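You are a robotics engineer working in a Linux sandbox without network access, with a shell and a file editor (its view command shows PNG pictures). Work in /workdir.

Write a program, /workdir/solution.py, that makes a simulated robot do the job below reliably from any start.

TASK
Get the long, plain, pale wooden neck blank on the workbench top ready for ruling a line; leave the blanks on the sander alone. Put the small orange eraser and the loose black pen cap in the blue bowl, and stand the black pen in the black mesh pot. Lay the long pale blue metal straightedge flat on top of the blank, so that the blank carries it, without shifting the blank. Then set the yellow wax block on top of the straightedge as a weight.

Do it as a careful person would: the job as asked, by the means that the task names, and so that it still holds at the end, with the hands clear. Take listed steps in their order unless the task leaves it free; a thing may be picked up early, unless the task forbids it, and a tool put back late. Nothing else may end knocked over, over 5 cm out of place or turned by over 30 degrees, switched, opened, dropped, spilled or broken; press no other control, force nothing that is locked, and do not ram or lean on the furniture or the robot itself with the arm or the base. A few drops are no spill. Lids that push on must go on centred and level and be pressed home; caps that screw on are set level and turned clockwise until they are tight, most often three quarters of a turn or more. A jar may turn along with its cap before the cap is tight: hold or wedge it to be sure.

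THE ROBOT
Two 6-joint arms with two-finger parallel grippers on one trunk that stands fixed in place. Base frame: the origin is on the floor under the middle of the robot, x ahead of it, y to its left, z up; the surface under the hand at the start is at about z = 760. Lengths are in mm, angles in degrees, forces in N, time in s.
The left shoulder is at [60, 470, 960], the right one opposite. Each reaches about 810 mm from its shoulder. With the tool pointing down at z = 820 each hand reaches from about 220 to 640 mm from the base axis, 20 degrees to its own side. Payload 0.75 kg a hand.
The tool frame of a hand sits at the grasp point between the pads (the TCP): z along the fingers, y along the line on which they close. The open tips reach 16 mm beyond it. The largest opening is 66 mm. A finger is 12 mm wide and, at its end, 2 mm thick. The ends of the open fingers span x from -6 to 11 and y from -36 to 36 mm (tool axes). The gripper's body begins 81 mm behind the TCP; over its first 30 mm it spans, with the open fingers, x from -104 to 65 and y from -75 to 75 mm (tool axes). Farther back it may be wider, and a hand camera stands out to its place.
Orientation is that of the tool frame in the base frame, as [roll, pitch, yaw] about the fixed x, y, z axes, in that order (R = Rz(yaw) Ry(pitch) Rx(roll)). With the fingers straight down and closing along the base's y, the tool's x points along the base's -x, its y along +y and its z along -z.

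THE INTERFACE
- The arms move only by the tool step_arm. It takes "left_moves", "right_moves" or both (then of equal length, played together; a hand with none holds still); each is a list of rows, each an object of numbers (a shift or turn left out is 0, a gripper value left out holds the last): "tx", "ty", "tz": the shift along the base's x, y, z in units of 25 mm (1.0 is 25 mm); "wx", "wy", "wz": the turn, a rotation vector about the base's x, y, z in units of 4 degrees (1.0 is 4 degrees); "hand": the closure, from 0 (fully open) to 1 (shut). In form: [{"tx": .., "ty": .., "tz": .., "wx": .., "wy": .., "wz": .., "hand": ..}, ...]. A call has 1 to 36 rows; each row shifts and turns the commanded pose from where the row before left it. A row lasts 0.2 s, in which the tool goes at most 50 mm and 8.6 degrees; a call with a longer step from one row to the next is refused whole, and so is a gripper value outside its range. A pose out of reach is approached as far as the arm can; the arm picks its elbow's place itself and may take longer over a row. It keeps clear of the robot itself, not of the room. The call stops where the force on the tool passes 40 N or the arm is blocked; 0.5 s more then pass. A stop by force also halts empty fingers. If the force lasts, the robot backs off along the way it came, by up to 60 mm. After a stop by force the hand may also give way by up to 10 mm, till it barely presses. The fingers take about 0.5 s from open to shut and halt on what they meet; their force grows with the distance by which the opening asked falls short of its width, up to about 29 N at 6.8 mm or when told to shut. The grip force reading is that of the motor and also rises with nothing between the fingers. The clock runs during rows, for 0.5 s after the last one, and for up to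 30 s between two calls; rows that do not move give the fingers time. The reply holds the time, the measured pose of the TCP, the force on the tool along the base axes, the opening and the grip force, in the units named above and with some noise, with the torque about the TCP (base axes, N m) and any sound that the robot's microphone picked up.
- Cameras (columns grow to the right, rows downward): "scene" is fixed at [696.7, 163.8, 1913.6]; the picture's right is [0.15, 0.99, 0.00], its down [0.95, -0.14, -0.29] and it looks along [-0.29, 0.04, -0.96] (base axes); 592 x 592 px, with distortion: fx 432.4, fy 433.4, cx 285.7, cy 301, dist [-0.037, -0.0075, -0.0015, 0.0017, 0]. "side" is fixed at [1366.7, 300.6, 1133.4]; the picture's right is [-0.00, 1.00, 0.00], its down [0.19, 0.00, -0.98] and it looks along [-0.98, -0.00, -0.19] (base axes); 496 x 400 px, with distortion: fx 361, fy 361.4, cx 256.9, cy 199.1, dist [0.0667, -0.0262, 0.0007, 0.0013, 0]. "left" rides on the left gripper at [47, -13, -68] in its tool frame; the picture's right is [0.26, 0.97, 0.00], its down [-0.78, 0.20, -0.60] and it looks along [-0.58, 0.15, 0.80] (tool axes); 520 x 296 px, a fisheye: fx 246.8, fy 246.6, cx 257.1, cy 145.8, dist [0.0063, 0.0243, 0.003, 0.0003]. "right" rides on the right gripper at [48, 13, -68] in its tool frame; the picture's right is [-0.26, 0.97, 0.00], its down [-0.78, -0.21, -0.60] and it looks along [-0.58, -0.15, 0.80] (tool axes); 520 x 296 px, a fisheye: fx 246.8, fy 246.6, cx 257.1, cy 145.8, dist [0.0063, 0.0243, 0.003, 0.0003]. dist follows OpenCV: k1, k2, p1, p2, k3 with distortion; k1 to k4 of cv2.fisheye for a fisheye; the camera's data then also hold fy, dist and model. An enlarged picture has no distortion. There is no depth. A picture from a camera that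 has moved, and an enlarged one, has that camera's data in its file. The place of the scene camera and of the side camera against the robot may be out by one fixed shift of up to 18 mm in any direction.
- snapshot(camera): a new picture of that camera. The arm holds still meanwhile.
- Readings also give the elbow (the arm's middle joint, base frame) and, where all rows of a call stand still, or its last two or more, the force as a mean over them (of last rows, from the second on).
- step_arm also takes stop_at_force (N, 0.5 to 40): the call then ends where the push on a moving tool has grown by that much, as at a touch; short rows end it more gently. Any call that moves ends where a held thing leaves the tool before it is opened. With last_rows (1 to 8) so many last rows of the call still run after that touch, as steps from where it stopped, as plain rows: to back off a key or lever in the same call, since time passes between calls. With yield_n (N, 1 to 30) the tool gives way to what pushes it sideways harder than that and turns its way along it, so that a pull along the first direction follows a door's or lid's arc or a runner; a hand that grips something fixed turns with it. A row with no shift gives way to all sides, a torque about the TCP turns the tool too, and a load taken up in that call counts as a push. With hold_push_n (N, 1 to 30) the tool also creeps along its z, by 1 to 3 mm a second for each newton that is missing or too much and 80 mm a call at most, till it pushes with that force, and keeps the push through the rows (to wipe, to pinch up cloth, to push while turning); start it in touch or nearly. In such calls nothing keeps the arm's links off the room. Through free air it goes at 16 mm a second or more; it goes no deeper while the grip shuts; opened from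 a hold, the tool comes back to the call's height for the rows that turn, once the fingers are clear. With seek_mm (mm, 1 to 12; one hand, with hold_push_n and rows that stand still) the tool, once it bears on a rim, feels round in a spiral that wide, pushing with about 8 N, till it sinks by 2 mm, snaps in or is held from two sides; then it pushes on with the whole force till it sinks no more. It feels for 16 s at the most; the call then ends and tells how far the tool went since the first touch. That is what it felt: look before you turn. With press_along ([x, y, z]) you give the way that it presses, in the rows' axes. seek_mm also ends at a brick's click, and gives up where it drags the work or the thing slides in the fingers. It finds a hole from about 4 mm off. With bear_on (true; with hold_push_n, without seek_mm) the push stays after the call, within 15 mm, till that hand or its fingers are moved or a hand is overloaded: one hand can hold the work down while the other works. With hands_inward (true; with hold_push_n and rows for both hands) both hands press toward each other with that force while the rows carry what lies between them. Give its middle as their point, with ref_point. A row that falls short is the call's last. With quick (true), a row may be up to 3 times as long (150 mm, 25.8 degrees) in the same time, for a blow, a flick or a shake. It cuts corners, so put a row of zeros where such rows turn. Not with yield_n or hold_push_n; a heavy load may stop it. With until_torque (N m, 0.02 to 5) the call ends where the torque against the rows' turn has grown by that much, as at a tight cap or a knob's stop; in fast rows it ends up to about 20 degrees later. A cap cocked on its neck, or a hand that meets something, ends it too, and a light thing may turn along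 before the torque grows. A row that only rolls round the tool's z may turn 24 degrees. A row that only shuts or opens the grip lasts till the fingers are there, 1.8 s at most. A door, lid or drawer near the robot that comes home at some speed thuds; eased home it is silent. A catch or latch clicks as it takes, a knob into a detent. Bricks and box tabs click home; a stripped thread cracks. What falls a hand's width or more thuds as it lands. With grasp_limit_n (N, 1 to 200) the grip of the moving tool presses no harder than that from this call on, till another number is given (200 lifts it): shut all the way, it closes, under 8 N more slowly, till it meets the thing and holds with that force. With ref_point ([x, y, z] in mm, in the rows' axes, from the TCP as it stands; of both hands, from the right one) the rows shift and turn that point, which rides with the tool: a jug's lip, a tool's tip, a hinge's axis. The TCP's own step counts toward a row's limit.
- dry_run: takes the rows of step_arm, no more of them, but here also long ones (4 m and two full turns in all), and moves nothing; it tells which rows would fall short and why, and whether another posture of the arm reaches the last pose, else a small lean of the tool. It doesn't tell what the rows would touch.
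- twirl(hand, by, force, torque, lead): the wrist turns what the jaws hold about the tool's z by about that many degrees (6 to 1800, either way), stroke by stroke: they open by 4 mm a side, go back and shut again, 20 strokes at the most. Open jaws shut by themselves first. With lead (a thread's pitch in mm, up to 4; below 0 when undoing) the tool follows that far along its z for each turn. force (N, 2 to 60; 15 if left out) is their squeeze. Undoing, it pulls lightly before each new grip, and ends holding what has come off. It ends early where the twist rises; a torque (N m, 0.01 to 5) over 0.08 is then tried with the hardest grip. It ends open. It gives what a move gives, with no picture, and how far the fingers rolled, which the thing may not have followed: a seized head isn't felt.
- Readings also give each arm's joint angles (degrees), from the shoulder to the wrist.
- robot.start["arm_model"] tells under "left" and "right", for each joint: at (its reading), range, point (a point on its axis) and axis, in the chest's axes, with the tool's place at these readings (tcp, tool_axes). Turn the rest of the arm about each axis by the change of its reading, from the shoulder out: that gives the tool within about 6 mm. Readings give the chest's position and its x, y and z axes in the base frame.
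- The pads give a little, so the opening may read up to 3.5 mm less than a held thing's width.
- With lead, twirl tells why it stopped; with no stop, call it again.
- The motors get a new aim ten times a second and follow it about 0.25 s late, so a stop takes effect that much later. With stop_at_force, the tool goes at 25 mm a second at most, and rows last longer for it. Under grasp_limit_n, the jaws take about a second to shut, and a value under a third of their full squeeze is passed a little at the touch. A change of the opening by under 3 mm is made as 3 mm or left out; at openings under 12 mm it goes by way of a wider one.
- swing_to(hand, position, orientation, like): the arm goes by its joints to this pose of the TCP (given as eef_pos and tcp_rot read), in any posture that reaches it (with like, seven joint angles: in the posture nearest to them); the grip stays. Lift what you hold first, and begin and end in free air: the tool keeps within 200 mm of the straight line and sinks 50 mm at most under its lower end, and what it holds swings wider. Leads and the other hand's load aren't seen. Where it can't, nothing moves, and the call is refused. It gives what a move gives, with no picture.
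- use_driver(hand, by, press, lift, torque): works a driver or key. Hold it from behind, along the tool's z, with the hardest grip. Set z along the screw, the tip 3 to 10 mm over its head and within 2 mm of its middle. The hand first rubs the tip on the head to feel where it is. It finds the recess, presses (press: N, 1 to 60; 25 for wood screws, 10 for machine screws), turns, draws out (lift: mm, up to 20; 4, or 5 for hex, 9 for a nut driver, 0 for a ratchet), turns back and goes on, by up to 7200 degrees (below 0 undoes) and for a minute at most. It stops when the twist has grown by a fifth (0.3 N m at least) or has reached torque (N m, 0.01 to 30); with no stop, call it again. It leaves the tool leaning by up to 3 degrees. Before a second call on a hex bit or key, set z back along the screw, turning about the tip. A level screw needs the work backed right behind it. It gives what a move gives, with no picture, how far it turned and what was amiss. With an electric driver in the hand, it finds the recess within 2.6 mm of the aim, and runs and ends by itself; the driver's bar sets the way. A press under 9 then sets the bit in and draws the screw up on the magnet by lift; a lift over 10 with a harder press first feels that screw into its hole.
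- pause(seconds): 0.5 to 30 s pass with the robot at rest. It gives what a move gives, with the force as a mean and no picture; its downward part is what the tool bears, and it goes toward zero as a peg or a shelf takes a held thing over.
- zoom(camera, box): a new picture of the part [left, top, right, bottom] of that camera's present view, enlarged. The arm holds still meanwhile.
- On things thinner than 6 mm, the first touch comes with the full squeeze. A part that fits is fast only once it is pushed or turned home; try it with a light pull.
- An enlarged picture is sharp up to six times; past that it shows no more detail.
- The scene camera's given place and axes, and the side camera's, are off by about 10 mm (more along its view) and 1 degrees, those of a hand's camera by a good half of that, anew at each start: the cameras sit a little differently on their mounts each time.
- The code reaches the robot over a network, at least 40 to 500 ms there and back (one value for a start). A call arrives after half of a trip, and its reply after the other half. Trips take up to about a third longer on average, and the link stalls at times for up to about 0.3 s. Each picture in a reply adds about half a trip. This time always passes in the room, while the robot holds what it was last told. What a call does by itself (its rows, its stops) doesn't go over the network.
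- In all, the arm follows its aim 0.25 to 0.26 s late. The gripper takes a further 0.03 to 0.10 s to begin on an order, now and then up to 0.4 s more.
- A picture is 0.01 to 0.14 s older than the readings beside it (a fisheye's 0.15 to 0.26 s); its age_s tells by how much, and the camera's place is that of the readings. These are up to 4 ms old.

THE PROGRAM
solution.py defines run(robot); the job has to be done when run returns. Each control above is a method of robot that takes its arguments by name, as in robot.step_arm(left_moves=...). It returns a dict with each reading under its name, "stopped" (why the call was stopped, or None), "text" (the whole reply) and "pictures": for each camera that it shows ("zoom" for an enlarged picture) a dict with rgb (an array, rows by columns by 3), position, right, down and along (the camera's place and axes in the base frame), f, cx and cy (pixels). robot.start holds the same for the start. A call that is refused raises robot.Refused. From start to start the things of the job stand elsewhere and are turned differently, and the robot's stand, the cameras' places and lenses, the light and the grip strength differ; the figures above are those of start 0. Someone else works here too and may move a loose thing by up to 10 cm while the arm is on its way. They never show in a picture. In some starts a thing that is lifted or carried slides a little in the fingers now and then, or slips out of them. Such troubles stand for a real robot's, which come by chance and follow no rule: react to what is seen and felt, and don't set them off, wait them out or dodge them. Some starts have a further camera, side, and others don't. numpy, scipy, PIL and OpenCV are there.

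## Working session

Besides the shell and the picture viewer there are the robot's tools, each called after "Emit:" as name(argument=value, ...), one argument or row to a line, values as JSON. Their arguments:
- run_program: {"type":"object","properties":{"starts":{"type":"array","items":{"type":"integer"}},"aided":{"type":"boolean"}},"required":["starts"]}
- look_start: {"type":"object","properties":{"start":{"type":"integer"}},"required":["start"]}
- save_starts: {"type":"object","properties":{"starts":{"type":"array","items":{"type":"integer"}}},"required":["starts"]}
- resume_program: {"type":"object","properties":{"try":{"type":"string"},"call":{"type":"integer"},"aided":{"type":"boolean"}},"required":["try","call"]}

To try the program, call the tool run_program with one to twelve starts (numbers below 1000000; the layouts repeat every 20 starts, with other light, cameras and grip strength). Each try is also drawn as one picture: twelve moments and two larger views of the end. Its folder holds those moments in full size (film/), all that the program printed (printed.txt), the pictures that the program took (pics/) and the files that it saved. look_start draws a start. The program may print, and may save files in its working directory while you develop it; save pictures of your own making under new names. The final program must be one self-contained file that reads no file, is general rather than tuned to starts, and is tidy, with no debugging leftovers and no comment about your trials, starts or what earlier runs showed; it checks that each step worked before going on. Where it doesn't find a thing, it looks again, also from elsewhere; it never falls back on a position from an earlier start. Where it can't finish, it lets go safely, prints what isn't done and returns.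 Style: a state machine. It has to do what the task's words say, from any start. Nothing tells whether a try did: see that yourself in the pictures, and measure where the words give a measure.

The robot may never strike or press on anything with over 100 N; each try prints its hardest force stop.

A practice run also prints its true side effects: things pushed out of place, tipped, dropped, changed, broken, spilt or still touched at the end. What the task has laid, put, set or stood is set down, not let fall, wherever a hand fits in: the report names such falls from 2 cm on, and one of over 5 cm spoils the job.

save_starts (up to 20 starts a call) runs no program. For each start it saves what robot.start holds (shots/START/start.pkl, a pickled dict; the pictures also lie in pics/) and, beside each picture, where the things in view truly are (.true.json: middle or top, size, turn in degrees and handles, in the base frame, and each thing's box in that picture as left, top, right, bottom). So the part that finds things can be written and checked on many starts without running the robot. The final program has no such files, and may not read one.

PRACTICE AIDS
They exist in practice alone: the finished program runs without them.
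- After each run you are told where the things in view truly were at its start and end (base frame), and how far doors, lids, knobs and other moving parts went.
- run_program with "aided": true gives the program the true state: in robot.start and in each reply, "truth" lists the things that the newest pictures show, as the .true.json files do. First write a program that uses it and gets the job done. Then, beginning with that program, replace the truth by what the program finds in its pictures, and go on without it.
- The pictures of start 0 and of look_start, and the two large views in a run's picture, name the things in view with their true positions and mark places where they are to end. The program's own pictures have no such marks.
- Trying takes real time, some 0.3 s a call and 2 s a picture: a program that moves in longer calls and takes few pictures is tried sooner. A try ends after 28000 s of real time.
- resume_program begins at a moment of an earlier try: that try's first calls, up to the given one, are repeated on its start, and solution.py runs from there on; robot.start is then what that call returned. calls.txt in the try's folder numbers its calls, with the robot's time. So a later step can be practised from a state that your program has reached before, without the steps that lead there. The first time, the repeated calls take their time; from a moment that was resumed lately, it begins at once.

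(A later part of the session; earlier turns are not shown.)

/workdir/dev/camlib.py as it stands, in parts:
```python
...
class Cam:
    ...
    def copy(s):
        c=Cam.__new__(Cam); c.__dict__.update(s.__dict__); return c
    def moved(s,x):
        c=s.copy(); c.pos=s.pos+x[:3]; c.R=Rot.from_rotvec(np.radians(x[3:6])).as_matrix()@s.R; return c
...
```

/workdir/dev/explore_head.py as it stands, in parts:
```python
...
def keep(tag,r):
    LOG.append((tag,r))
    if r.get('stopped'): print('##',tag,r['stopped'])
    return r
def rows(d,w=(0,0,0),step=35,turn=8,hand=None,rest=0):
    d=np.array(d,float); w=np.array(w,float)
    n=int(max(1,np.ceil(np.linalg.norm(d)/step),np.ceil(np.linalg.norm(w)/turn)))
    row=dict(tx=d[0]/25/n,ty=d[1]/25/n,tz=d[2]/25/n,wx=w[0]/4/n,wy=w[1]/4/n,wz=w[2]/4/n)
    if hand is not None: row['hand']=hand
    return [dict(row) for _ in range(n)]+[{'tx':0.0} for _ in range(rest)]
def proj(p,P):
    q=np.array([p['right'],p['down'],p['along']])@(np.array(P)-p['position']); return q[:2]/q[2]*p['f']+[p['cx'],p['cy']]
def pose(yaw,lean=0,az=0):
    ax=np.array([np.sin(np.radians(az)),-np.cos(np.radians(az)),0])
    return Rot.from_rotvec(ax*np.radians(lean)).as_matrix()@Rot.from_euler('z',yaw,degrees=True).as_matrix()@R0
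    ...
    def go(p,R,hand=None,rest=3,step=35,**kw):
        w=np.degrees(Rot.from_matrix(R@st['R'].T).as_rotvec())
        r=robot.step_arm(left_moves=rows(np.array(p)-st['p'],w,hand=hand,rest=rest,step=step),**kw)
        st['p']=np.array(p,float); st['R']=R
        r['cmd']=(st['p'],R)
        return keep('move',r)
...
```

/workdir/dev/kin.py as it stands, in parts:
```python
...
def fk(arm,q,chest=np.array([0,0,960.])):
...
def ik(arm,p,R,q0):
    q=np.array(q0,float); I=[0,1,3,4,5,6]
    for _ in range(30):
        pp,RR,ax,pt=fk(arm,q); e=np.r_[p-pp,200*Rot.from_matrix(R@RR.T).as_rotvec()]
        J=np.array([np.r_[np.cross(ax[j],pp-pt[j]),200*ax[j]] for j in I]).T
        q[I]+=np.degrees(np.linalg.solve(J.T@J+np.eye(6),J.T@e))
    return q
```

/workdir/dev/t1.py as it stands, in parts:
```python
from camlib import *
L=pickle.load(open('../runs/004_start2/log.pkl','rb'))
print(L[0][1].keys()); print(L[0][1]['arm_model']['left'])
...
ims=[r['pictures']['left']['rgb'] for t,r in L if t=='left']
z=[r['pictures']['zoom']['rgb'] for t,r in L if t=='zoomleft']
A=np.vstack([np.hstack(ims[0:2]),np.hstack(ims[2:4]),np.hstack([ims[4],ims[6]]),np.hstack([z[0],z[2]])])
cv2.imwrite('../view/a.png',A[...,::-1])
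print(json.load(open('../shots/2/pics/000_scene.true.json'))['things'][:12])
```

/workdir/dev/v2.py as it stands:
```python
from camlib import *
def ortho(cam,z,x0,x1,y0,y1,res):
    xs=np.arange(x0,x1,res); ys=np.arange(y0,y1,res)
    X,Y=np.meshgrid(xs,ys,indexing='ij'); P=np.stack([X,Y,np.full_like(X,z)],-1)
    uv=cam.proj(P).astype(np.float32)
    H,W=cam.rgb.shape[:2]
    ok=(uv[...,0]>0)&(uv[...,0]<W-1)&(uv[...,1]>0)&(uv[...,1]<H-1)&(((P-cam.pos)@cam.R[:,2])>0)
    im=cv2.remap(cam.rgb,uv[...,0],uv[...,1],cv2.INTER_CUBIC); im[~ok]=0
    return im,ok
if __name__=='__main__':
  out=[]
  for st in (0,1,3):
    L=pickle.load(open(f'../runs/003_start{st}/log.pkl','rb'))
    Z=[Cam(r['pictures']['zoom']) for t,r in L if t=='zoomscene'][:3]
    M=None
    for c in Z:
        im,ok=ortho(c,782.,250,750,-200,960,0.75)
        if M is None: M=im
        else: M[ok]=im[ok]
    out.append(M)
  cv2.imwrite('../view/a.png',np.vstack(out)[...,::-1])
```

View /workdir/view/a.png

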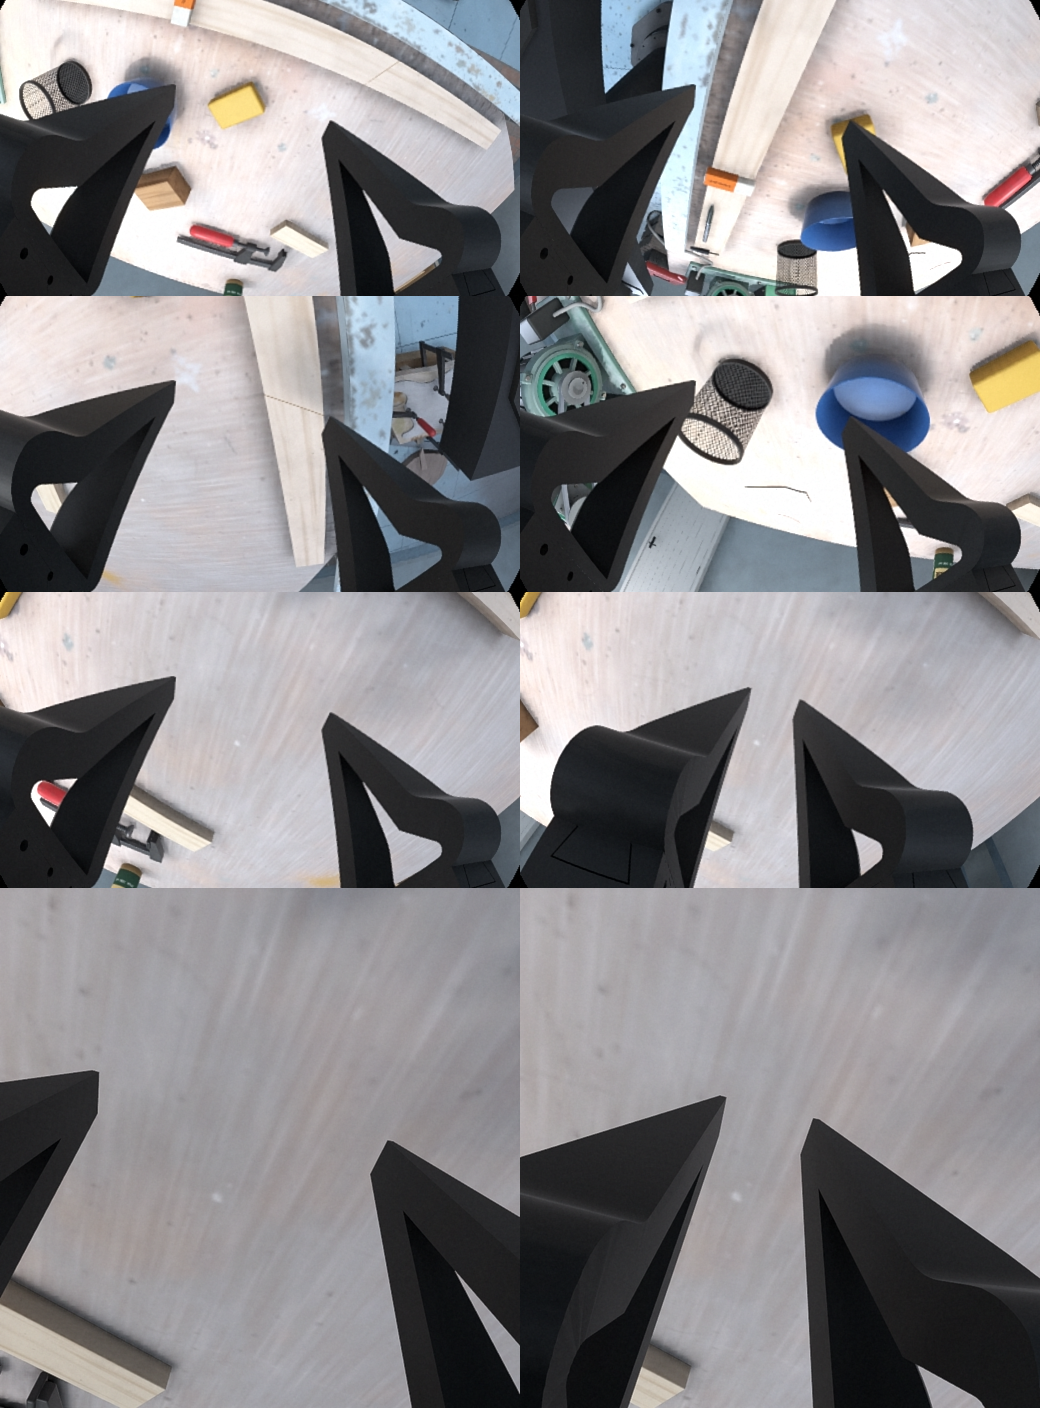

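```bash
cd /workdir/dev; cat > t2.py <<'E'
from kin import *
import sys
I=[0,1,3,4,5,6]
for d in sys.argv[1:]:
    L=pickle.load(open(f'../runs/{d}/log.pkl','rb')); arm=L[0][1]['arm_model']['left']
    prev=np.array(L[0][1]['left_joint angles']); print(d)
    for t,r in L:
        if t!='move': continue
        q=np.array(r['left_joint angles']); qc=ik(arm,*r['cmd'],q)
        p,R,ax,pt=fk(arm,q)
        print(np.round((q-prev)[I]).astype(int),'lag',np.round((qc-q)[I],1),'reach',int(np.hypot(*(pt[5]-pt[1])[:2])),np.round(r['left_force']))
        prev=q
E
python3 t2.py 003_start0 004_start5 004_start13
```

```text
003_start0
[ 38  -6 -10   0  16  -7] lag [ 0.3 -0.8  0.4 -0.1 -0.1 -0. ] reach 265 [ -0.   4. -10.]
[25  1 -2  0  0  0] lag [-0.3  0.5 -0.1  0.  -0.4 -0.5] reach 269 [-1. 11. -9.]
[-46   2   8   0 -10  23] lag [-0.3  0.8 -0.3  0.3 -0.5 -0. ] reach 289 [-8.  4. -4.]
[-10  20 -12   0  -7 -10] lag [-0.4  0.5 -0.8  0.1  0.1 -0.4] reach 395 [-14.   6.  -5.]
[  0   3  15   0 -18   0] lag [-0.4  0.5 -0.1  0.1  0.1 -0.4] reach 396 [ 2. -1.  7.]
[12 10  0  0 -9 12] lag [ 0.1  0.7 -1.2  0.2  0.2 -0.1] reach 423 [-10.  10.   2.]
[-23  -8  20   0 -10 -23] lag [ 0.2 -1.2 -0.5  0.   0.5  0.4] reach 352 [15. -4. -4.]
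[-36  -4  -5   0   8 -36] lag [ 0.3  0.9 -1.1 -0.5  0.2  0.5] reach 359 [-12.  -5.  -2.]
[ 35 -13  17   0  -2 -54] lag [ 0.6 -0.7  0.3 -0.8 -1.4  0.4] reach 281 [13. -2. -2.]
[  0   7   5   0 -13  -1] lag [ 0.6  1.   0.1 -1.3 -1.3  1.6] reach 277 [ 2. -0.  8.]
[ -2   8 -16   0   8  -2] lag [ 0.2  0.3 -0.2 -1.2 -0.9  0.8] reach 346 [-12.   2.  -1.]
[ 0 -3 -2 -1  6 91] lag [-0.1 -1.  -1.   0.   0.6 -0. ] reach 346 [  4.   0. -10.]
[  3 -11  12  -1  -1  94] lag [-0.5 -1.2  0.8  0.7 -1.  -0.7] reach 284 [14. -2. -3.]
[ -3  14 -10   0  -5  -3] lag [-0.3  0.3  0.   0.8 -1.2 -0.7] reach 346 [-9.  1.  3.]
[ -1  16 -34   1  17 -91] lag [-0.2  0.2 -0.6  0.1  0.3 -0.4] reach 467 [-18.   2.  -2.]
[  0   3   3   1  -6 -46] lag [ 0.1  0.4 -0.2 -0.7 -0.1  0.1] reach 467 [ 2. -1.  6.]
[ 18  13 -35   0  21  34] lag [-0.   1.5 -3.3 -0.3  1.9 -0.1] reach 545 [-23.  14.  -4.]
[ 13 -16  27   3 -29  -8] lag [ 0.  -2.5 -0.1 -0.6  0.4  0.1] reach 476 [ 18. -16.   0.]
[13 14 -9 -4 -6 65] lag [-0.2  0.5 -1.7  0.9  0.4 -0.8] reach 520 [-11.  17.   1.]
[  9   3 -10 -29  16  18] lag [ 0.1  0.2 -1.2  0.3  0.5 -0.4] reach 541 [-10.  23.  -1.]
[ -23  -18   36   50  -17 -134] lag [ 0.2 -1.6 -0.6 -1.2  0.2  1. ] reach 440 [ 3. -4. -6.]
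[  6   4 -16 -20  22  17] lag [ 0.5  0.4 -1.4 -1.   0.8  0.8] reach 483 [-13.  16.  -1.]
[-22 -17  19  -1   0  68] lag [-0.2 -1.6 -0.1  0.   0.6  0. ] reach 403 [15. -8. -2.]
[ 14   7   0  18 -18  94] lag [-0.4  0.2  0.6  1.7 -0.9 -1.5] reach 420 [ 2. -1.  7.]
[-14  -6   0 -18  19 -94] lag [-0.1 -1.9  0.3 -0.1  0.3 -0.4] reach 404 [16. -8. -2.]
[ 0  0  0 -1  1 90] lag [-0.5 -1.8  0.4  0.7 -0.9 -0.7] reach 404 [-2.  1. -5.]
004_start5
[ 43 -12   0   0  12  -1] lag [ 0.2 -0.9  0.4 -0.2 -0.4 -0. ] reach 266 [ 3. -5. -1.]
[24  1 -2  0  0 -1] lag [ 0.1  0.3  0.1  0.  -0.3 -0.3] reach 270 [ 0.  7. -5.]
[-46   2   8   0 -10  23] lag [-0.3  0.5 -0.4  0.3 -0.4 -0. ] reach 291 [-9.  6. -7.]
[-14  18  -1   0 -17 -14] lag [-0.3  0.8 -0.9  0.1 -0.2 -0.3] reach 382 [-14.   4.  -4.]
[ -10    0   20    1  -20 -100] lag [ 0.2  0.4  0.4 -1.1 -1.2  0.4] reach 347 [ 0. -2.  5.]
[ -5   4  -4  -2   0 145] lag [-0.4  0.9 -1.2  0.8  0.2 -0.5] reach 366 [-12.   1.  -1.]
[ 32  12 -18   8 -18 -62] lag [ 0.1  0.7 -1.4 -0.1  0.2 -0.3] reach 437 [-14.  11.  -1.]
[-52  10  -8  -7  22 -18] lag [-0.1  0.9 -2.  -0.4  1.1 -0.1] reach 476 [-19.  -4.  -1.]
[0 0 0 0 0 0] lag [-0.1  0.9 -1.9 -0.4  1.1 -0.1] reach 477 [-16.  -4.  -1.]
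[0 0 0 0 1 0] lag [ 0.   0.7 -1.5 -0.4  0.5  0.1] reach 478 [-9. -2.  3.]
[0 0 0 0 0 0] lag [ 0.   0.7 -1.5 -0.4  0.5  0.1] reach 478 [-4. -2.  3.]
[0 0 0 0 0 0] lag [ 0.   0.7 -1.5 -0.4  0.6  0.1] reach 478 [-1. -0.  4.]
004_start13
[ 28   1   2   0  -4 -17] lag [ 0.3  0.5  0.1 -0.4 -0.3 -0. ] reach 257 [ 2. -1.  6.]
[24  2 -2  0  0  0] lag [-0.1  0.3 -0.1 -0.2 -0.3 -0.5] reach 271 [-0. 10. -9.]
[-46   1   9   0 -10  23] lag [-0.4  0.9 -1.5  0.2  0.1  0.1] reach 289 [-8.  6. -6.]
[-14  18  -1   0 -17 -14] lag [-0.1  0.9 -1.8  0.   0.6 -0.3] reach 381 [-13.   4.  -3.]
[ -10    0   19    1  -19 -101] lag [ 0.4  0.3  0.2 -0.8 -1.   0.7] reach 347 [ 2. -2.  6.]
[ -5   4  -5  -1   0 145] lag [-0.3  0.5 -0.9  0.4  0.3 -0.2] reach 368 [-13.   2.  -2.]
[ 32  12 -18   8 -18 -62] lag [ 0.4  0.3 -0.9 -0.4  0.1  0.5] reach 439 [-12.  10.  -2.]
[-52  10  -9  -7  23 -18] lag [ 0.2  0.3 -1.1 -0.5  0.3  0.6] reach 479 [-16.  -5.  -1.]
[0 0 0 0 0 0] lag [ 0.2  0.3 -1.  -0.5  0.3  0.6] reach 480 [-16.  -4.   1.]
[0 0 0 0 0 0] lag [ 0.2  0.2 -1.  -0.5  0.4  0.6] reach 480 [-4. -1.  3.]
[0 0 0 0 0 0] lag [ 0.2  0.2 -1.  -0.5  0.4  0.6] reach 480 [-4. -1.  3.]
[0 0 0 0 0 0] lag [ 0.2  0.2 -1.  -0.5  0.4  0.6] reach 480 [-5. -1.  2.]
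```

```bash
cd /workdir; cat dev/explore_head.py - > solution.py <<'E'
def body(robot,s,go,zoom):
    if s['right_eef_pos'][1]>-200: keep('right away',robot.step_arm(right_moves=rows([-160,-60,100])))
    def meas(r): return np.array(r['left_eef_pos']),Rot.from_euler('xyz',r['left_tcp_rot'],degrees=True).as_matrix()
    out=open('servo.txt','w')
    off=np.zeros(3); offR=np.eye(3)
    def servo(p,R,n,step=35):
        nonlocal off,offR
        for i in range(n):
            r=go(np.array(p)+off,offR@R,rest=1,step=step); pp,RR=meas(r)
            e=np.array(p)-pp; E=R@RR.T
            print(i,np.round(e,1),np.round(np.degrees(Rot.from_matrix(E).as_rotvec()),2),'off',np.round(off,1),np.round(r['left_force']),r['time'],r['stopped'],file=out)
            off=off+e; offR=E@offR
    for p,R in [([398,211,860],pose(0)),([394,-42,860],pose(-10,28,-25)),([328,400,860],pose(-90)),([536,-94,930],pose(-30,62,-35))]:
        print('TARGET',p,file=out)
        p=np.array(p,float)
        servo(p+[0,0,70],R,1); off*=0; offR=np.eye(3)
        servo(p+[0,0,40],R,1,15); servo(p+[0,0,20],R,1,10); servo(p+[0,0,8],R,3,6); servo(p,R,6,4)
        off*=0; offR=np.eye(3)
        go(p+[0,0,90],R)
    out.close()
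E
```

```text
(no output)
```

Emit:
run_program(
  starts=[0],
  aided=true,
)

```text
start 0: the program ran to its end; ended at 69 s after 53 calls; force stops 0; side effects: none; picture: runs/007_start0/film.png
truly, at the start (base frame, mm): eraser middle [398.0, 211.0, 788.0], turned 0.0 degrees; parts bowl middle [583.0, 211.0, 785.0], turned -76.0 degrees; pen cap middle [394.0, -42.0, 787.0], turned -87.0 degrees; ballpoint pen middle [388.0, 80.0, 786.0], turned 1.0 degrees; pen pot middle [536.0, -94.0, 809.0], turned 142.0 degrees; straightedge middle [328.0, 400.0, 771.0], turned -90.0 degrees; long neck blank middle [400.0, 330.0, 771.0], turned -90.0 degrees; wax block middle [612.0, 339.0, 771.0], turned -106.0 degrees; idler roller middle [267.0, -273.0, 995.0], slid to 0.0 (shut 0.0, open 6.0); belt tension lever middle [497.0, -213.0, 997.0], turned to 0.0 degrees (shut 0.0, open 60.0); sander cord middle [333.0, -149.0, 754.0]; shaped neck middle [491.0, -289.0, 1085.0], turned -4.0 degrees; motor pulley middle [496.0, -209.0, 853.0], turned to -0.0 degrees (shut 0.0, open 360.0); rough neck blank middle [491.0, -292.0, 1045.0], turned -4.0 degrees; tracking knob middle [281.0, -357.0, 995.0], turned to -0.0 degrees (shut -270.0, open 270.0); sander switch middle [350.0, -291.0, 796.0], turned to -0.0 degrees (shut 0.0, open 50.0)
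truly, at the end (base frame, mm): eraser middle [398.0, 211.0, 788.0], turned 0.0 degrees; parts bowl middle [583.0, 211.0, 785.0], turned -76.0 degrees; pen cap middle [394.0, -42.0, 787.0], turned -87.0 degrees; ballpoint pen middle [388.0, 80.0, 786.0], turned 1.0 degrees; pen pot middle [536.0, -94.0, 809.0], turned 142.0 degrees; straightedge middle [328.0, 400.0, 771.0], turned -90.0 degrees; long neck blank middle [400.0, 330.0, 771.0], turned -90.0 degrees; wax block middle [612.0, 339.0, 771.0], turned -106.0 degrees; belt tension lever middle [497.0, -213.0, 997.0], turned to 0.0 degrees (shut 0.0, open 60.0); motor pulley middle [496.0, -209.0, 853.0], turned to -0.0 degrees (shut 0.0, open 360.0); rough neck blank middle [491.0, -292.0, 1045.0], turned -4.0 degrees; shaped neck middle [491.0, -289.0, 1085.0], turned -4.0 degrees; sanding disc middle [640.0, -307.0, 995.0], turned to -0.0 degrees (shut 0.0, open 360.0); idler roller middle [267.0, -273.0, 995.0], slid to 0.0 (shut 0.0, open 6.0); sander cord middle [333.0, -149.0, 754.0]; sander switch middle [350.0, -291.0, 796.0], turned to -0.0 degrees (shut 0.0, open 50.0)
truly, parts that move: idler roller slides from 0 (shut) to 6 (open) mm: 0 at the start, 0 to 0 on the way, 0 at the end; belt tension lever turns from 0 (shut) to 60 (open) degrees: 0 at the start, 0 to 0 on the way, 0 at the end; motor pulley turns from 0 (shut) to 360 (open) degrees: -0 at the start, -0 to -0 on the way, -0 at the end; tracking knob turns from -270 (shut) to 270 (open) degrees: -0 at the start, -0 to -0 on the way, -0 at the end; sander switch turns from 0 (shut) to 50 (open) degrees: -0 at the start, -0 to -0 on the way, -0 at the end; sanding disc turns from 0 (shut) to 360 (open) degrees: -0 at the start, -0 to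 -0 on the way, -0 at the end
```

```bash
cd /workdir; cat runs/$(ls runs | tail -1)/servo.txt
```

```text
TARGET [398, 211, 860]
0 [ 3.3 -3.7 -2.7] [-0.6 -0.4  0. ] off [0. 0. 0.] [-11.  10.  -1.] 4.0 None
0 [ 1.2 -1.3 -6.5] [ 0.1  0.5 -0.1] off [ 0. -0. -0.] [ 2. -2.  7.] 5.2 None
0 [ 0.2 -0.2  1.1] [-0.1  0.2 -0.1] off [ 1.2 -1.3 -6.5] [ 3. -1.  6.] 6.6 None
0 [0.2 0.9 1.1] [ 0.1 -0.   0.4] off [ 1.4 -1.5 -5.4] [ 2. -2.  6.] 7.8 None
1 [0.8 0.5 2.6] [-0.1 -0.3  0.1] off [ 1.6 -0.6 -4.3] [-6.  4.  1.] 8.7 None
2 [ 0.4 -0.7  2.7] [-0.1 -0.4 -0.2] off [ 2.4 -0.1 -1.7] [ 3. -3.  2.] 9.7 None
0 [-1.9 -0.2 -4.1] [-0.   0.4 -0.2] off [ 2.8 -0.8  1. ] [ 2. -1.  6.] 10.9 None
1 [ 0.2  0.3 -0.1] [0.2 0.2 0.1] off [ 0.9 -1.  -3.1] [ 3. -3.  7.] 12.1 None
2 [0.3 0.  0.6] [0.1 0.1 0.1] off [ 1.1 -0.7 -3.2] [-1.  1.  4.] 13.1 None
3 [ 0.6 -0.3  0.8] [ 0.1 -0.   0.1] off [ 1.4 -0.7 -2.6] [-6.  3.  1.] 14.1 None
4 [ 1.2 -0.8  0.8] [-0.1 -0.2  0.1] off [ 2.  -1.  -1.8] [-10.   6.   1.] 15.0 None
5 [ 1.1 -1.6  0.6] [-0.4 -0.3 -0.4] off [ 3.2 -1.8 -1. ] [-12.  10.  -1.] 16.0 None
TARGET [394, -42, 860]
0 [-1.7 -8.2  5.2] [-0.79 -0.26 -0.2 ] off [ 0. -0. -0.] [-10.  20.  -1.] 20.2 None
0 [-2.2 -2.9  0.5] [-0.01  0.14 -0.23] off [-0. -0.  0.] [ 3. -4.  6.] 21.4 None
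0 [ 2.3  0.3 -0.6] [-0.01  0.14 -0.13] off [-2.2 -2.9  0.5] [ 2. -4.  5.] 22.6 None
0 [ 2.6  0.6 -0.5] [-0.01  0.14  0.27] off [ 0.1 -2.6 -0.1] [ 1. -3.  6.] 23.9 None
1 [ 0.5 -1.   2.7] [-0.29  0.08  0.13] off [ 2.7 -2.  -0.6] [-6.  9.  4.] 24.9 None
2 [0.5 0.5 2.5] [-0.04 -0.06  0.17] off [ 3.2 -3.   2.1] [-11.  22.   1.] 25.9 None
0 [-0.3  0.2 -2. ] [-0.07 -0.26 -0.13] off [ 3.7 -2.5  4.6] [-4.  7.  5.] 27.1 None
1 [-1.7  0.3 -1.8] [ 0.18  0.21 -0.24] off [ 3.4 -2.3  2.6] [ 2. -2.  6.] 28.1 None
2 [-0.2 -0.1  0.7] [-0.07 -0.26  0.07] off [ 1.7 -2.   0.8] [ 2. -6.  5.] 29.1 None
3 [-0.7 -1.6  2.6] [-0.2   0.06 -0.13] off [ 1.5 -2.1  1.5] [ 1. -1.  4.] 30.1 None
4 [ 0.5 -1.2  3.1] [-0.23 -0.14  0.07] off [ 0.8 -3.7  4.1] [ 0. -1.  2.] 31.0 None
5 [ 0.6 -0.3  1.4] [-0.23 -0.14  0.07] off [ 1.3 -4.9  7.2] [-10.  19.  -1.] 32.0 None
TARGET [328, 400, 860]
0 [-1.2 -0.6  4.5] [ 0.5  -1.3  -0.09] off [ 0. -0.  0.] [14. -5. -3.] 37.2 None
0 [-0.6 -0.9 -5. ] [ 0.6 -0.3 -0.1] off [-0. -0.  0.] [2. 0. 8.] 38.4 None
0 [-0.7 -0.3 -1.7] [ 0.2 -0.2 -0.2] off [-0.6 -0.9 -5. ] [0. 2. 7.] 39.8 None
0 [1.4 1.2 1.7] [-0.1  0.2  0. ] off [-1.3 -1.2 -6.7] [0. 1. 6.] 41.1 None
1 [1.7 0.1 2. ] [-0.2  0.   0.1] off [ 0.1  0.  -5. ] [-7.  1. -1.] 42.1 None
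2 [ 2.6 -1.5  1.3] [-0.  -0.5  0.1] off [ 1.8  0.1 -3. ] [-11.   2.  -2.] 43.1 None
0 [-0.4 -1.  -2. ] [-0.  -0.2  0.1] off [ 4.4 -1.4 -1.7] [-6.  2.  3.] 44.3 None
1 [-2.7  0.4 -1.7] [ 0.2  0.5 -0. ] off [ 4.  -2.4 -3.7] [-2.  1.  7.] 45.3 None
2 [-1.1  0.3 -0.1] [ 0.1  0.3 -0. ] off [ 1.3 -2.  -5.4] [ 3. -0.  8.] 46.3 None
3 [0.2 0.5 0.6] [ 0. -0.  0.] off [ 0.2 -1.7 -5.5] [-4.  2.  2.] 47.3 None
4 [0.6 0.4 0.7] [-0.  -0.1  0. ] off [ 0.4 -1.2 -4.9] [-2.  1.  1.] 48.3 None
5 [0.7 0.3 0.7] [ 0.  -0.2  0. ] off [ 1.  -0.8 -4.2] [-6.  2.  2.] 49.2 None
TARGET [536, -94, 930]
0 [-2.1 -2.8  9.1] [-0.38 -0.48  0.09] off [ 0. -0. -0.] [-16.  27.  -1.] 55.0 None
0 [-1.8 -1.1  2.4] [ 0.05 -0.12 -0.28] off [-0. -0.  0.] [ 2. -3.  6.] 56.2 None
0 [ 0.9 -1.5  0.6] [-0.3   0.15  0.23] off [-1.8 -1.1  2.4] [ 2. -5.  5.] 57.4 None
0 [ 0.6 -0.4  1.6] [ 0.   -0.21 -0.08] off [-0.9 -2.6  3. ] [-4.  4.  5.] 58.6 None
1 [1.1 0.  3.7] [-0.25 -0.43  0.06] off [-0.3 -3.   4.6] [-13.  22.   3.] 59.5 None
2 [-0.1  0.5  1.6] [-0.04  0.03 -0.04] off [ 0.8 -3.   8.3] [-10.  17.   3.] 60.5 None
0 [-0.8  0.9 -6.1] [ 0.33  0.41 -0.39] off [ 0.7 -2.5  9.9] [0. 0. 5.] 61.7 None
1 [ 1.5  1.8 -0.2] [0.29 0.31 0.51] off [-0.1 -1.6  3.8] [ 3. -5.  5.] 62.9 None
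2 [ 1.6 -0.1  2.6] [-0.3  -0.3   0.19] off [1.4 0.2 3.6] [-8. 12.  2.] 63.9 None
3 [-0.6 -1.7  2.6] [-0.21 -0.22 -0.03] off [3.  0.1 6.2] [-3.  3.  4.] 64.9 None
4 [-1.9 -2.4  1.2] [-0.09  0.27 -0.3 ] off [ 2.4 -1.6  8.8] [ 2. -2.  2.] 65.9 None
5 [ 0.7  0.8 -0.8] [ 0.   -0.21  0.02] off [ 0.5 -4.  10. ] [-14.  22.   2.] 66.8 None
```

```bash
cd /workdir/dev; cat > t3.py <<'E'
from camlib import *
from v2 import ortho
import os
S=sorted(map(int,os.listdir('../shots')))
out=[];st=[]
for s in S:
    d=pickle.load(open(f'../shots/{s}/start.pkl','rb')); c=Cam(d['pictures']['scene'])
    im,ok=ortho(c,782.,200,680,-250,1050,2.5)
    b=np.median(im[130:190,220:400].reshape(-1,3),0); st.append((b.mean(),s,b,im))
st.sort(key=lambda t:t[0])
print([(s,b.astype(int).tolist()) for _,s,b,_ in st[:3]+st[-6:]])
sel=st[:2]+st[20:22]+st[40:42]+st[-6:]
ims=[cv2.putText(im.copy(),str(s),(5,20),0,0.6,(255,255,0),2) for _,s,b,im in sel]
cv2.imwrite('../view/a.png',np.vstack([np.hstack(ims[i:i+3]) for i in range(0,12,3)])[...,::-1])
E
python3 t3.py
```

```text
[(127, [133, 126, 121]), (118, [136, 127, 128]), (131, [149, 135, 125]), (4, [196, 189, 190]), (108, [203, 194, 190]), (101, [191, 194, 205]), (18, [204, 200, 196]), (12, [210, 205, 201]), (15, [209, 202, 208])]
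```

View /workdir/view/a.png

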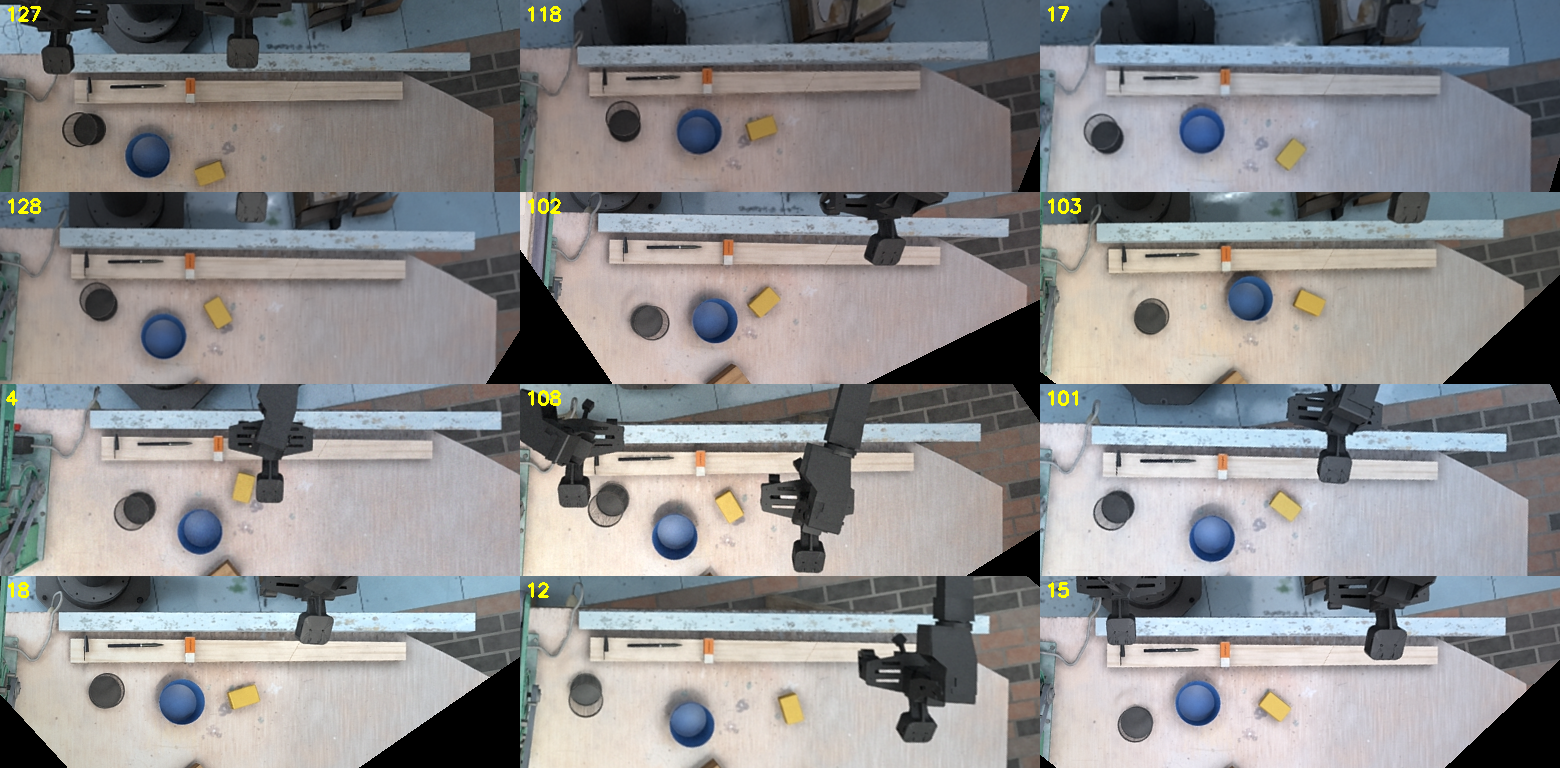

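```bash
cd /workdir/dev; cat > fing.py <<'E'
from kin import *
from scipy.ndimage import map_coordinates, distance_transform_edt as edt
def Tm(r): 
    T=np.eye(4); T[:3,:3]=Rot.from_euler('xyz',r['left_tcp_rot'],degrees=True).as_matrix(); T[:3,3]=r['left_eef_pos']; return T
def intool(r,key):
    c=Cam(r['pictures'][key]); T=Tm(r); c.pos=T[:3,:3].T@(c.pos-T[:3,3]); c.R=T[:3,:3].T@c.R; return c
def sdf(ims,up=3):
    g=np.max([im.astype(np.float32).mean(-1)/np.percentile(im.mean(-1),75) for im in ims],0)
    g=cv2.resize(g,None,fx=up,fy=up,interpolation=cv2.INTER_CUBIC); m=g<0.55
    d=np.where(m,0.5-edt(m),edt(~m)-0.5)/up
    return lambda uv: map_coordinates(d,[(uv[...,1]+.5)*up-.5,(uv[...,0]+.5)*up-.5],order=1,mode='nearest')
def model(m,gap):
    xb,xd,k1,k2,k3,t,k4=m; P=[]
    for s in(-1,1):
        for L in np.linspace(2,26,9): P.append([xb+k1*L,s*(gap/2+t+k2*L),16-L])
        for u in (.25,.5,.75): P.append([xb+(xd-xb)*u,s*gap/2,16])
        for u in (.5,): P.append([xb,s*(gap/2+t*u),16])
        for L in np.linspace(2,26,9): P.append([xd-k3*L,s*(gap/2+k4*L),16-L])
    return np.array(P)
m0=np.array([6,-2,.3,.3,.3,2,0])
runs=['004_start2','004_start5','004_start6','004_start13','003_start0','003_start1','003_start3']
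D=[]
for d in runs:
    L=pickle.load(open(f'../runs/{d}/log.pkl','rb')); R=[r for t,r in L if t=='left']; obs=[]
    O=[r for r in R if r['left_finger_gap']>65]
    c=intool(O[0],'left'); print(d,c.pos,c.R[:,2],[r['left_finger_gap'] for r in R][:8],c.fx)
    obs.append((c,np.mean([r['left_finger_gap'] for r in O]),sdf([r['pictures']['left']['rgb'] for r in O[:4]]),1))
    for t,r in L:
        if t=='zoomleft': 
            c2=intool(r,'zoom'); obs.append((c2,r['left_finger_gap'],sdf([r['pictures']['zoom']['rgb']],1),c.fx/c2.fx))
    D.append(obs)
def one(obs,m,x): return np.concatenate([f(c.moved(x).proj(model(m,g)))*w for c,g,f,w in obs])
X=[]
for obs in D:
    best=None
    for dx in(-6,0,6):
      for dy in (-6,0,6):
        r=least_squares(lambda x:np.r_[one(obs[:1],m0,x),x[:3]/5*.5,x[3:]/.7*.5],[dx,dy,0,0,0,0],diff_step=None,x_scale=1,jac='3-point',loss='soft_l1')
        if best is None or r.cost<best.cost: best=r
    X.append(best.x)
def res(z):
    m=z[:7]; X=z[7:].reshape(-1,6)
    return np.concatenate([one(o,m,x) for o,x in zip(D,X)]+[(X/[5,5,5,.7,.7,.7]*.3).ravel(),(m-m0)*[.05,.05,.3,.3,.3,.05,.3]])
def jac(z): return np.stack([(res(z+e*.02)-res(z-e*.02))/.04 for e in np.diag([1,1,.05,.05,.05,1,.05]+[1]*(len(z)-7))],1)/np.array([1,1,.05,.05,.05,1,.05]+[1]*(len(z)-7))
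r=least_squares(res,np.r_[m0,np.ravel(X)],jac=jac,loss='soft_l1',f_scale=.3); m=r.x[:7]; X=r.x[7:].reshape(-1,6)
np.set_printoptions(precision=3); print('model',m); np.set_printoptions(precision=2)
for d,o,x in zip(runs,D,X): print(d,x,[round(float(np.sqrt((one([q],m,x)**2).mean())),2) for q in o])
print(one(D[0][1:2],m,X[0]))
pickle.dump((m,dict(zip(runs,X))),open('fing.pkl','wb'))
E
python3 fing.py; python3 kin.py 003_start0 003_start1 003_start3 | grep -A1 'offs+mount'
```

```text
  offs+mount rms [0.51 0.79 0.51 0.05 0.04 0.05] 
     offs [-0.38 -0.38  0.41  1.59 -0.94 -0.54] mount [ 4.13 -0.44 -0.01 -0.47  0.14  0.67] rest []
--
  offs+mount rms [0.87 1.5  0.96 0.15 0.09 0.1 ] 
     offs [ 0.68 -1.01  1.09 -0.63 -1.49 -0.76] mount [ 4.    9.04 -4.   -0.05  0.38  1.97] rest []
--
  offs+mount rms [0.53 0.57 0.32 0.08 0.08 0.04] 
     offs [ 0.46  0.02 -0.47 -1.16  0.94 -2.3 ] mount [ 0.3  -0.04  1.76 -0.62 -0.59 -3.09] rest []Traceback (most recent call last):
  File "/workdir/dev/fing.py", line 25, in <module>
    O=[r for r in R if r['left_finger_gap']>65]
                       ~^^^^^^^^^^^^^^^^^^^
KeyError: 'left_finger_gap'
```

```bash
cd /workdir/dev; python3 - <<'E'
from camlib import *
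L=pickle.load(open('../runs/004_start2/log.pkl','rb'))
for k in (8,9,19):
    t,r=L[k]; print(t,list(r.keys())); print(r['text'][:700])
print({k:v for k,v in L[9][1]['pictures']['left'].items() if k!='rgb'})
s=L[0][1]
from scipy.spatial.transform import Rotation as Rot
for d in ('004_start2','004_start5','003_start0'):
  L=pickle.load(open(f'../runs/{d}/log.pkl','rb'))
  for t,r in L[:16]:
    if t in('move','start'): mv=r
    if t in('left','start'):
        c=Cam(r['pictures']['left']); R=Rot.from_euler('xyz',mv['left_tcp_rot'],degrees=True).as_matrix()
        print(t,R.T@(c.pos-mv['left_eef_pos']),np.degrees(Rot.from_matrix(R.T@c.R).as_rotvec()),mv['left_finger_gap'])
E
```

```text
move ['stopped', 'text', 'time', 'left_eef_pos', 'left_tcp_rot', 'left_force', 'left_mean force', 'left_wrist_torque', 'left_finger_gap', 'left_grasp_force', 'left_joint angles', 'left_elbow', 'right_eef_pos', 'right_tcp_rot', 'right_force', 'right_mean force', 'right_wrist_torque', 'right_finger_gap', 'right_grasp_force', 'right_joint angles', 'right_elbow', "left joints allow a turn about the tool's z of", 'chest position', 'chest axes', 'truth', 'pictures', 'cmd']
time: 10.2
left_eef_pos: [367.3, 379.3, 1004.6]
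left_tcp_rot: [-179.7, 0.6, -179.9]
left_force: [0.7, -0.4, 6.2]
left_mean force: [0.93, -1.44, 6.64]
left_wrist_torque: [0.23, 0.32, 0.02]
left_finger_gap: 66.0
left_grasp_force: 0.1
left_joint angles: [16.4, -6.7, 0.0, 108.3, 0.1, 77.7, 16.4]
left_elbow: [83.0, 462.8, 1265.0]
right_eef_pos: [395.9, -469.7, 1036.4]
right_tcp_rot: [-179.9, -0.4, -179.8]
right_force: [0.3, -0.9, 1.0]
right_mean force: [0.99, -0.78, 1.47]
right_wrist_torque: [0.09, 0.21, 0.03]
right_finger_gap: 66.0
right_grasp_force: 0.1
right_joint angles: [0.1, -4.0, 0.0, 99.2, -0.1, 85.2, -0.1]
right_elbow: [99.0, -470.0, 1262.9]
left joints allow a turn about the tool's z of
left ['stopped', 'text', 'taken', 'truth', 'pictures']
taken
zoomleft ['stopped', 'text', '1.79 times; it has an f, cx and cy of its own', 'truth', 'pictures']
1.79 times; it has an f, cx and cy of its own
{'position': array([ 320.8,  367.6, 1071.2]), 'right': array([-0.26,  0.97, -0.01]), 'down': array([0.77, 0.21, 0.6 ]), 'along': array([ 0.59,  0.15, -0.8 ]), 'f': 246.8, 'cx': 257.1, 'cy': 145.8, 'fy': 246.6, 'dist': array([0.01, 0.02, 0.  , 0.  ]), 'model': 'fisheye', 'age_s': 0.177}
start [ 46.15 -12.06 -67.  ] [-31.24 -24.    72.41] 66.0
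left [ 45.82 -11.97 -67.02] [-31.24 -24.    72.43] 66.0
left [ 47.6  -11.2  -67.19] [-31.21 -23.99  72.41] 66.0
left [ 46.38 -13.71 -67.12] [-31.15 -23.96  72.46] 66.0
left [ 46.67 -11.51 -67.27] [-31.13 -24.05  72.43] 66.0
start [ 48.49 -11.67 -67.32] [-31.23 -23.97  72.46] 65.9
left [ 48.15 -11.55 -67.51] [-31.25 -23.93  72.46] 65.9
left [ 48.33 -13.46 -67.22] [-31.16 -23.84  72.45] 65.9
left [ 47.15 -11.51 -67.26] [-31.28 -24.08  72.44] 65.9
start [ 48.47 -11.68 -67.68] [-31.13 -23.96  72.42] 65.9
left [ 48.44 -11.85 -67.39] [-31.11 -24.04  72.43] 65.9
left [ 48.28 -12.1  -67.29] [-31.1  -23.98  72.39] 65.9
left [ 48.12 -12.05 -67.48] [-31.11 -23.97  72.44] 65.9
```

```bash
cd /workdir/dev; python3 - <<'E'
s=open('fing.py').read()
a=s.index("for d in runs:\n    L="); b=s.index("def one(")
s=s[:a]+'''for d in runs:
    L=pickle.load(open(f'../runs/{d}/log.pkl','rb')); obs=[]; c=intool(L[0][1],'left'); O=[]; Z=[]
    for t,r in L:
        if t=='move': gap=r['left_finger_gap']
        if t=='left':
            cl=Cam(r['pictures']['left'])
            if gap>65: O.append(cl.rgb); g0=gap
        if t=='zoomleft':
            c2=Cam(r['pictures']['zoom']); c2.pos=c.pos.copy(); c2.R=c.R@cl.R.T@c2.R; Z.append((c2,gap,sdf([c2.rgb],1),c.fx/c2.fx))
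    D.append([(c,g0,sdf(O[:4]),1)]+Z)
'''+s[b:]
s=s.replace("for d,o,x in zip(runs,D,X): print(d,x,","for d,o,x in zip(runs,D,X): print(d,x,o[0][0].pos,")
open('fing.py','w').write(s)
E
python3 fing.py
```

```text
model [ 8.212 -1.627  0.208  0.38   0.346  1.495  0.088]
004_start2 [ 4.39  1.63 -7.18  0.2   0.61  0.29] [ 46.15 -12.06 -67.  ] [0.37, 0.26, 0.24, 0.24, 0.34]
004_start5 [-6.03  0.3   3.55  0.24  0.75  0.14] [ 48.49 -11.67 -67.32] [0.66, 1.7, 0.18, 0.22, 1.69]
004_start6 [-10.52   2.06   3.31   0.53   0.57   0.43] [ 47.88 -13.48 -67.4 ] [0.45, 2.88, 0.22, 0.29, 2.89]
004_start13 [ 8.3  -2.97 -9.3   0.45  1.13 -0.25] [ 48.25 -10.87 -67.18] [0.47, 0.18, 0.16, 0.25, 0.22]
003_start0 [ 1.28 -2.34 -0.64 -0.58  0.93  0.27] [ 48.47 -11.68 -67.68] [0.09]
003_start1 [ 3.31  6.34 -5.49 -0.1   1.02 -0.41] [ 46.25 -12.85 -67.22] [0.12]
003_start3 [ 0.64  2.01 -0.33 -0.64  0.15 -0.21] [ 46.77 -12.35 -67.54] [0.12]
[-0.07  0.3   0.08  0.32 -0.    0.13  0.19  0.16 -1.09  0.11  0.34  0.01  0.24 -0.08 -0.3  -0.17 -0.09 -0.31 -0.36 -0.22 -0.41 -0.39 -0.11  0.05  0.08  0.05 -0.03 -0.14  0.1   0.15  0.    0.23  0.32
  0.24  0.03 -0.   -0.07 -0.21  0.28  0.18  0.04 -0.16  0.09 -0.14]
```

```bash
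cd /workdir/dev; cat >> fing.py <<'E'
ims=[]
for k in (1,2):
  for j in (1,3):
    c,g,f,w=D[k][j]; im=np.clip(c.rgb.astype(float)**.6*9,0,255).astype(np.uint8)
    for u,v in c.moved(X[k]).proj(model(m,g)): cv2.circle(im,(int(u*4),int(v*4)),6,(255,0,0),-1,cv2.LINE_AA,2)
    ims.append(im[60:400])
cv2.imwrite('../view/a.png',np.vstack([np.hstack(ims[:2]),np.hstack(ims[2:])])[...,::-1])
E
python3 fing.py >/dev/null
```

```text
(no output)
```

View /workdir/view/a.png

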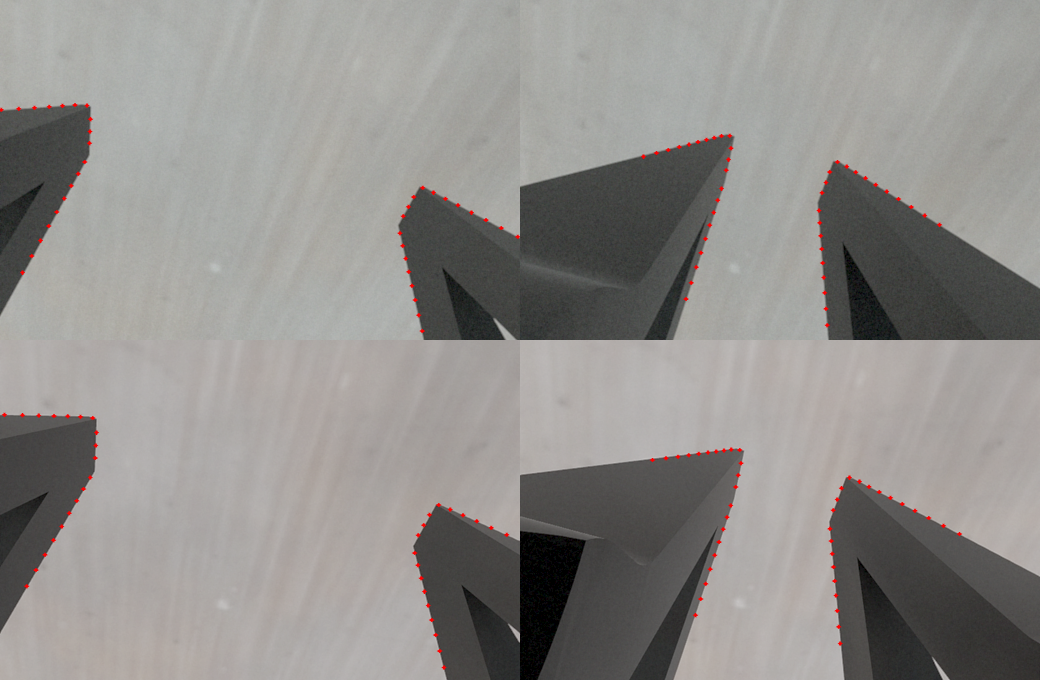

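```bash
cd /workdir/dev; python3 - <<'E'
s=open('fing.py').read()
s=s.replace("order=1,mode='nearest')","order=1,mode='nearest')*((uv[...,0]>1)&(uv[...,0]<518))")
s=s.replace("(X/[5,5,5,.7,.7,.7]*.3)","(X/[5,5,5,.5,.5,.5]*.3)").replace("linspace(2,26,9)","linspace(2,32,9)")
open('fing.py','w').write(s)
E
python3 fing.py | head -8; python3 - <<'E'
import json,glob,numpy as np
for s in range(20):
    T={t['name']:t for t in json.load(open(f'/workdir/shots/{s}/pics/000_scene.true.json'))['things']}
    o=[]
    for n in ('parts bowl','pen pot','wax block'):
        if n in T: c=T[n]['centre']; o.append(f"{n[:5]} ({c[0]:.0f},{c[1]:.0f}) r{np.hypot(c[0]-60,c[1]-470):.0f}")
    print(s,*o,T.get('wax block',{}).get('yaw'),end=' | ' if s%2==0 else '\n')
E
```

```text
model [ 5.438 -4.492  0.214  0.42   0.327  1.541  0.089]
004_start2 [ 3.53  1.67 -6.07  0.19 -0.66  0.34] [ 46.15 -12.06 -67.  ] [0.37, 0.17, 0.24, 0.15, 0.26]
004_start5 [-7.11  0.28  4.5   0.2  -0.52  0.19] [ 48.49 -11.67 -67.32] [0.67, 0.21, 0.19, 0.19, 0.21]
004_start6 [-12.03   2.     4.07   0.53  -0.41   0.37] [ 47.88 -13.48 -67.4 ] [0.42, 0.2, 0.15, 0.2, 0.19]
004_start13 [ 7.4  -3.29 -8.03  0.28 -0.09 -0.28] [ 48.25 -10.87 -67.18] [0.5, 0.16, 0.13, 0.14, 0.17]
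003_start0 [ 0.19 -2.25  0.3  -0.55 -0.23  0.31] [ 48.47 -11.68 -67.68] [0.13]
003_start1 [ 2.16  6.42 -4.62 -0.09 -0.07 -0.35] [ 46.25 -12.85 -67.22] [0.14]
003_start3 [-0.62  2.3   0.46 -0.56 -0.86 -0.05] [ 46.77 -12.35 -67.54] [0.11]
0 parts (583,211) r584 pen p (536,-94) r738 wax b (612,339) r567 -106.0 | 1 parts (571,189) r583 pen p (505,-45) r681 wax b (495,369) r447 -127.0
2 parts (518,227) r518 pen p (523,66) r614 wax b (471,359) r426 -46.0 | 3 parts (501,267) r485 pen p (544,22) r660 wax b (509,425) r451 65.0
4 parts (551,219) r551 pen p (500,62) r600 wax b (447,324) r414 -13.0 | 5 parts (582,160) r607 pen p (535,-26) r687 wax b (552,311) r517 -124.0
6 parts (527,193) r543 pen p (558,-44) r716 wax b (538,374) r488 -118.0 | 7 parts (559,107) r617 pen p (495,-47) r676 wax b (607,259) r586 110.0
8 parts (573,149) r605 pen p (493,-7) r644 wax b (510,283) r487 31.0 | 9 parts (576,92) r640 pen p (531,-56) r706 wax b (556,287) r529 -20.0
10 parts (488,244) r484 pen p (509,69) r602 wax b (513,449) r453 90.0 | 11 parts (577,182) r592 pen p (511,-96) r724 wax b (513,337) r472 141.0
12 parts (578,169) r599 pen p (506,-91) r717 wax b (546,425) r488 -162.0 | 13 parts (535,170) r562 pen p (518,-15) r667 wax b (532,434) r473 12.0
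14 parts (487,160) r528 pen p (571,31) r674 wax b (532,280) r509 -9.0 | 15 parts (519,143) r564 pen p (568,-7) r697 wax b (528,339) r486 51.0
16 parts (533,197) r546 pen p (562,47) r656 wax b (552,400) r497 163.0 | 17 parts (522,155) r559 pen p (533,-80) r725 wax b (572,377) r520 141.0
18 parts (527,188) r546 pen p (502,5) r642 wax b (513,348) r469 107.0 | 19 parts (524,160) r558 pen p (544,-70) r725 wax b (567,408) r511 -80.0
```

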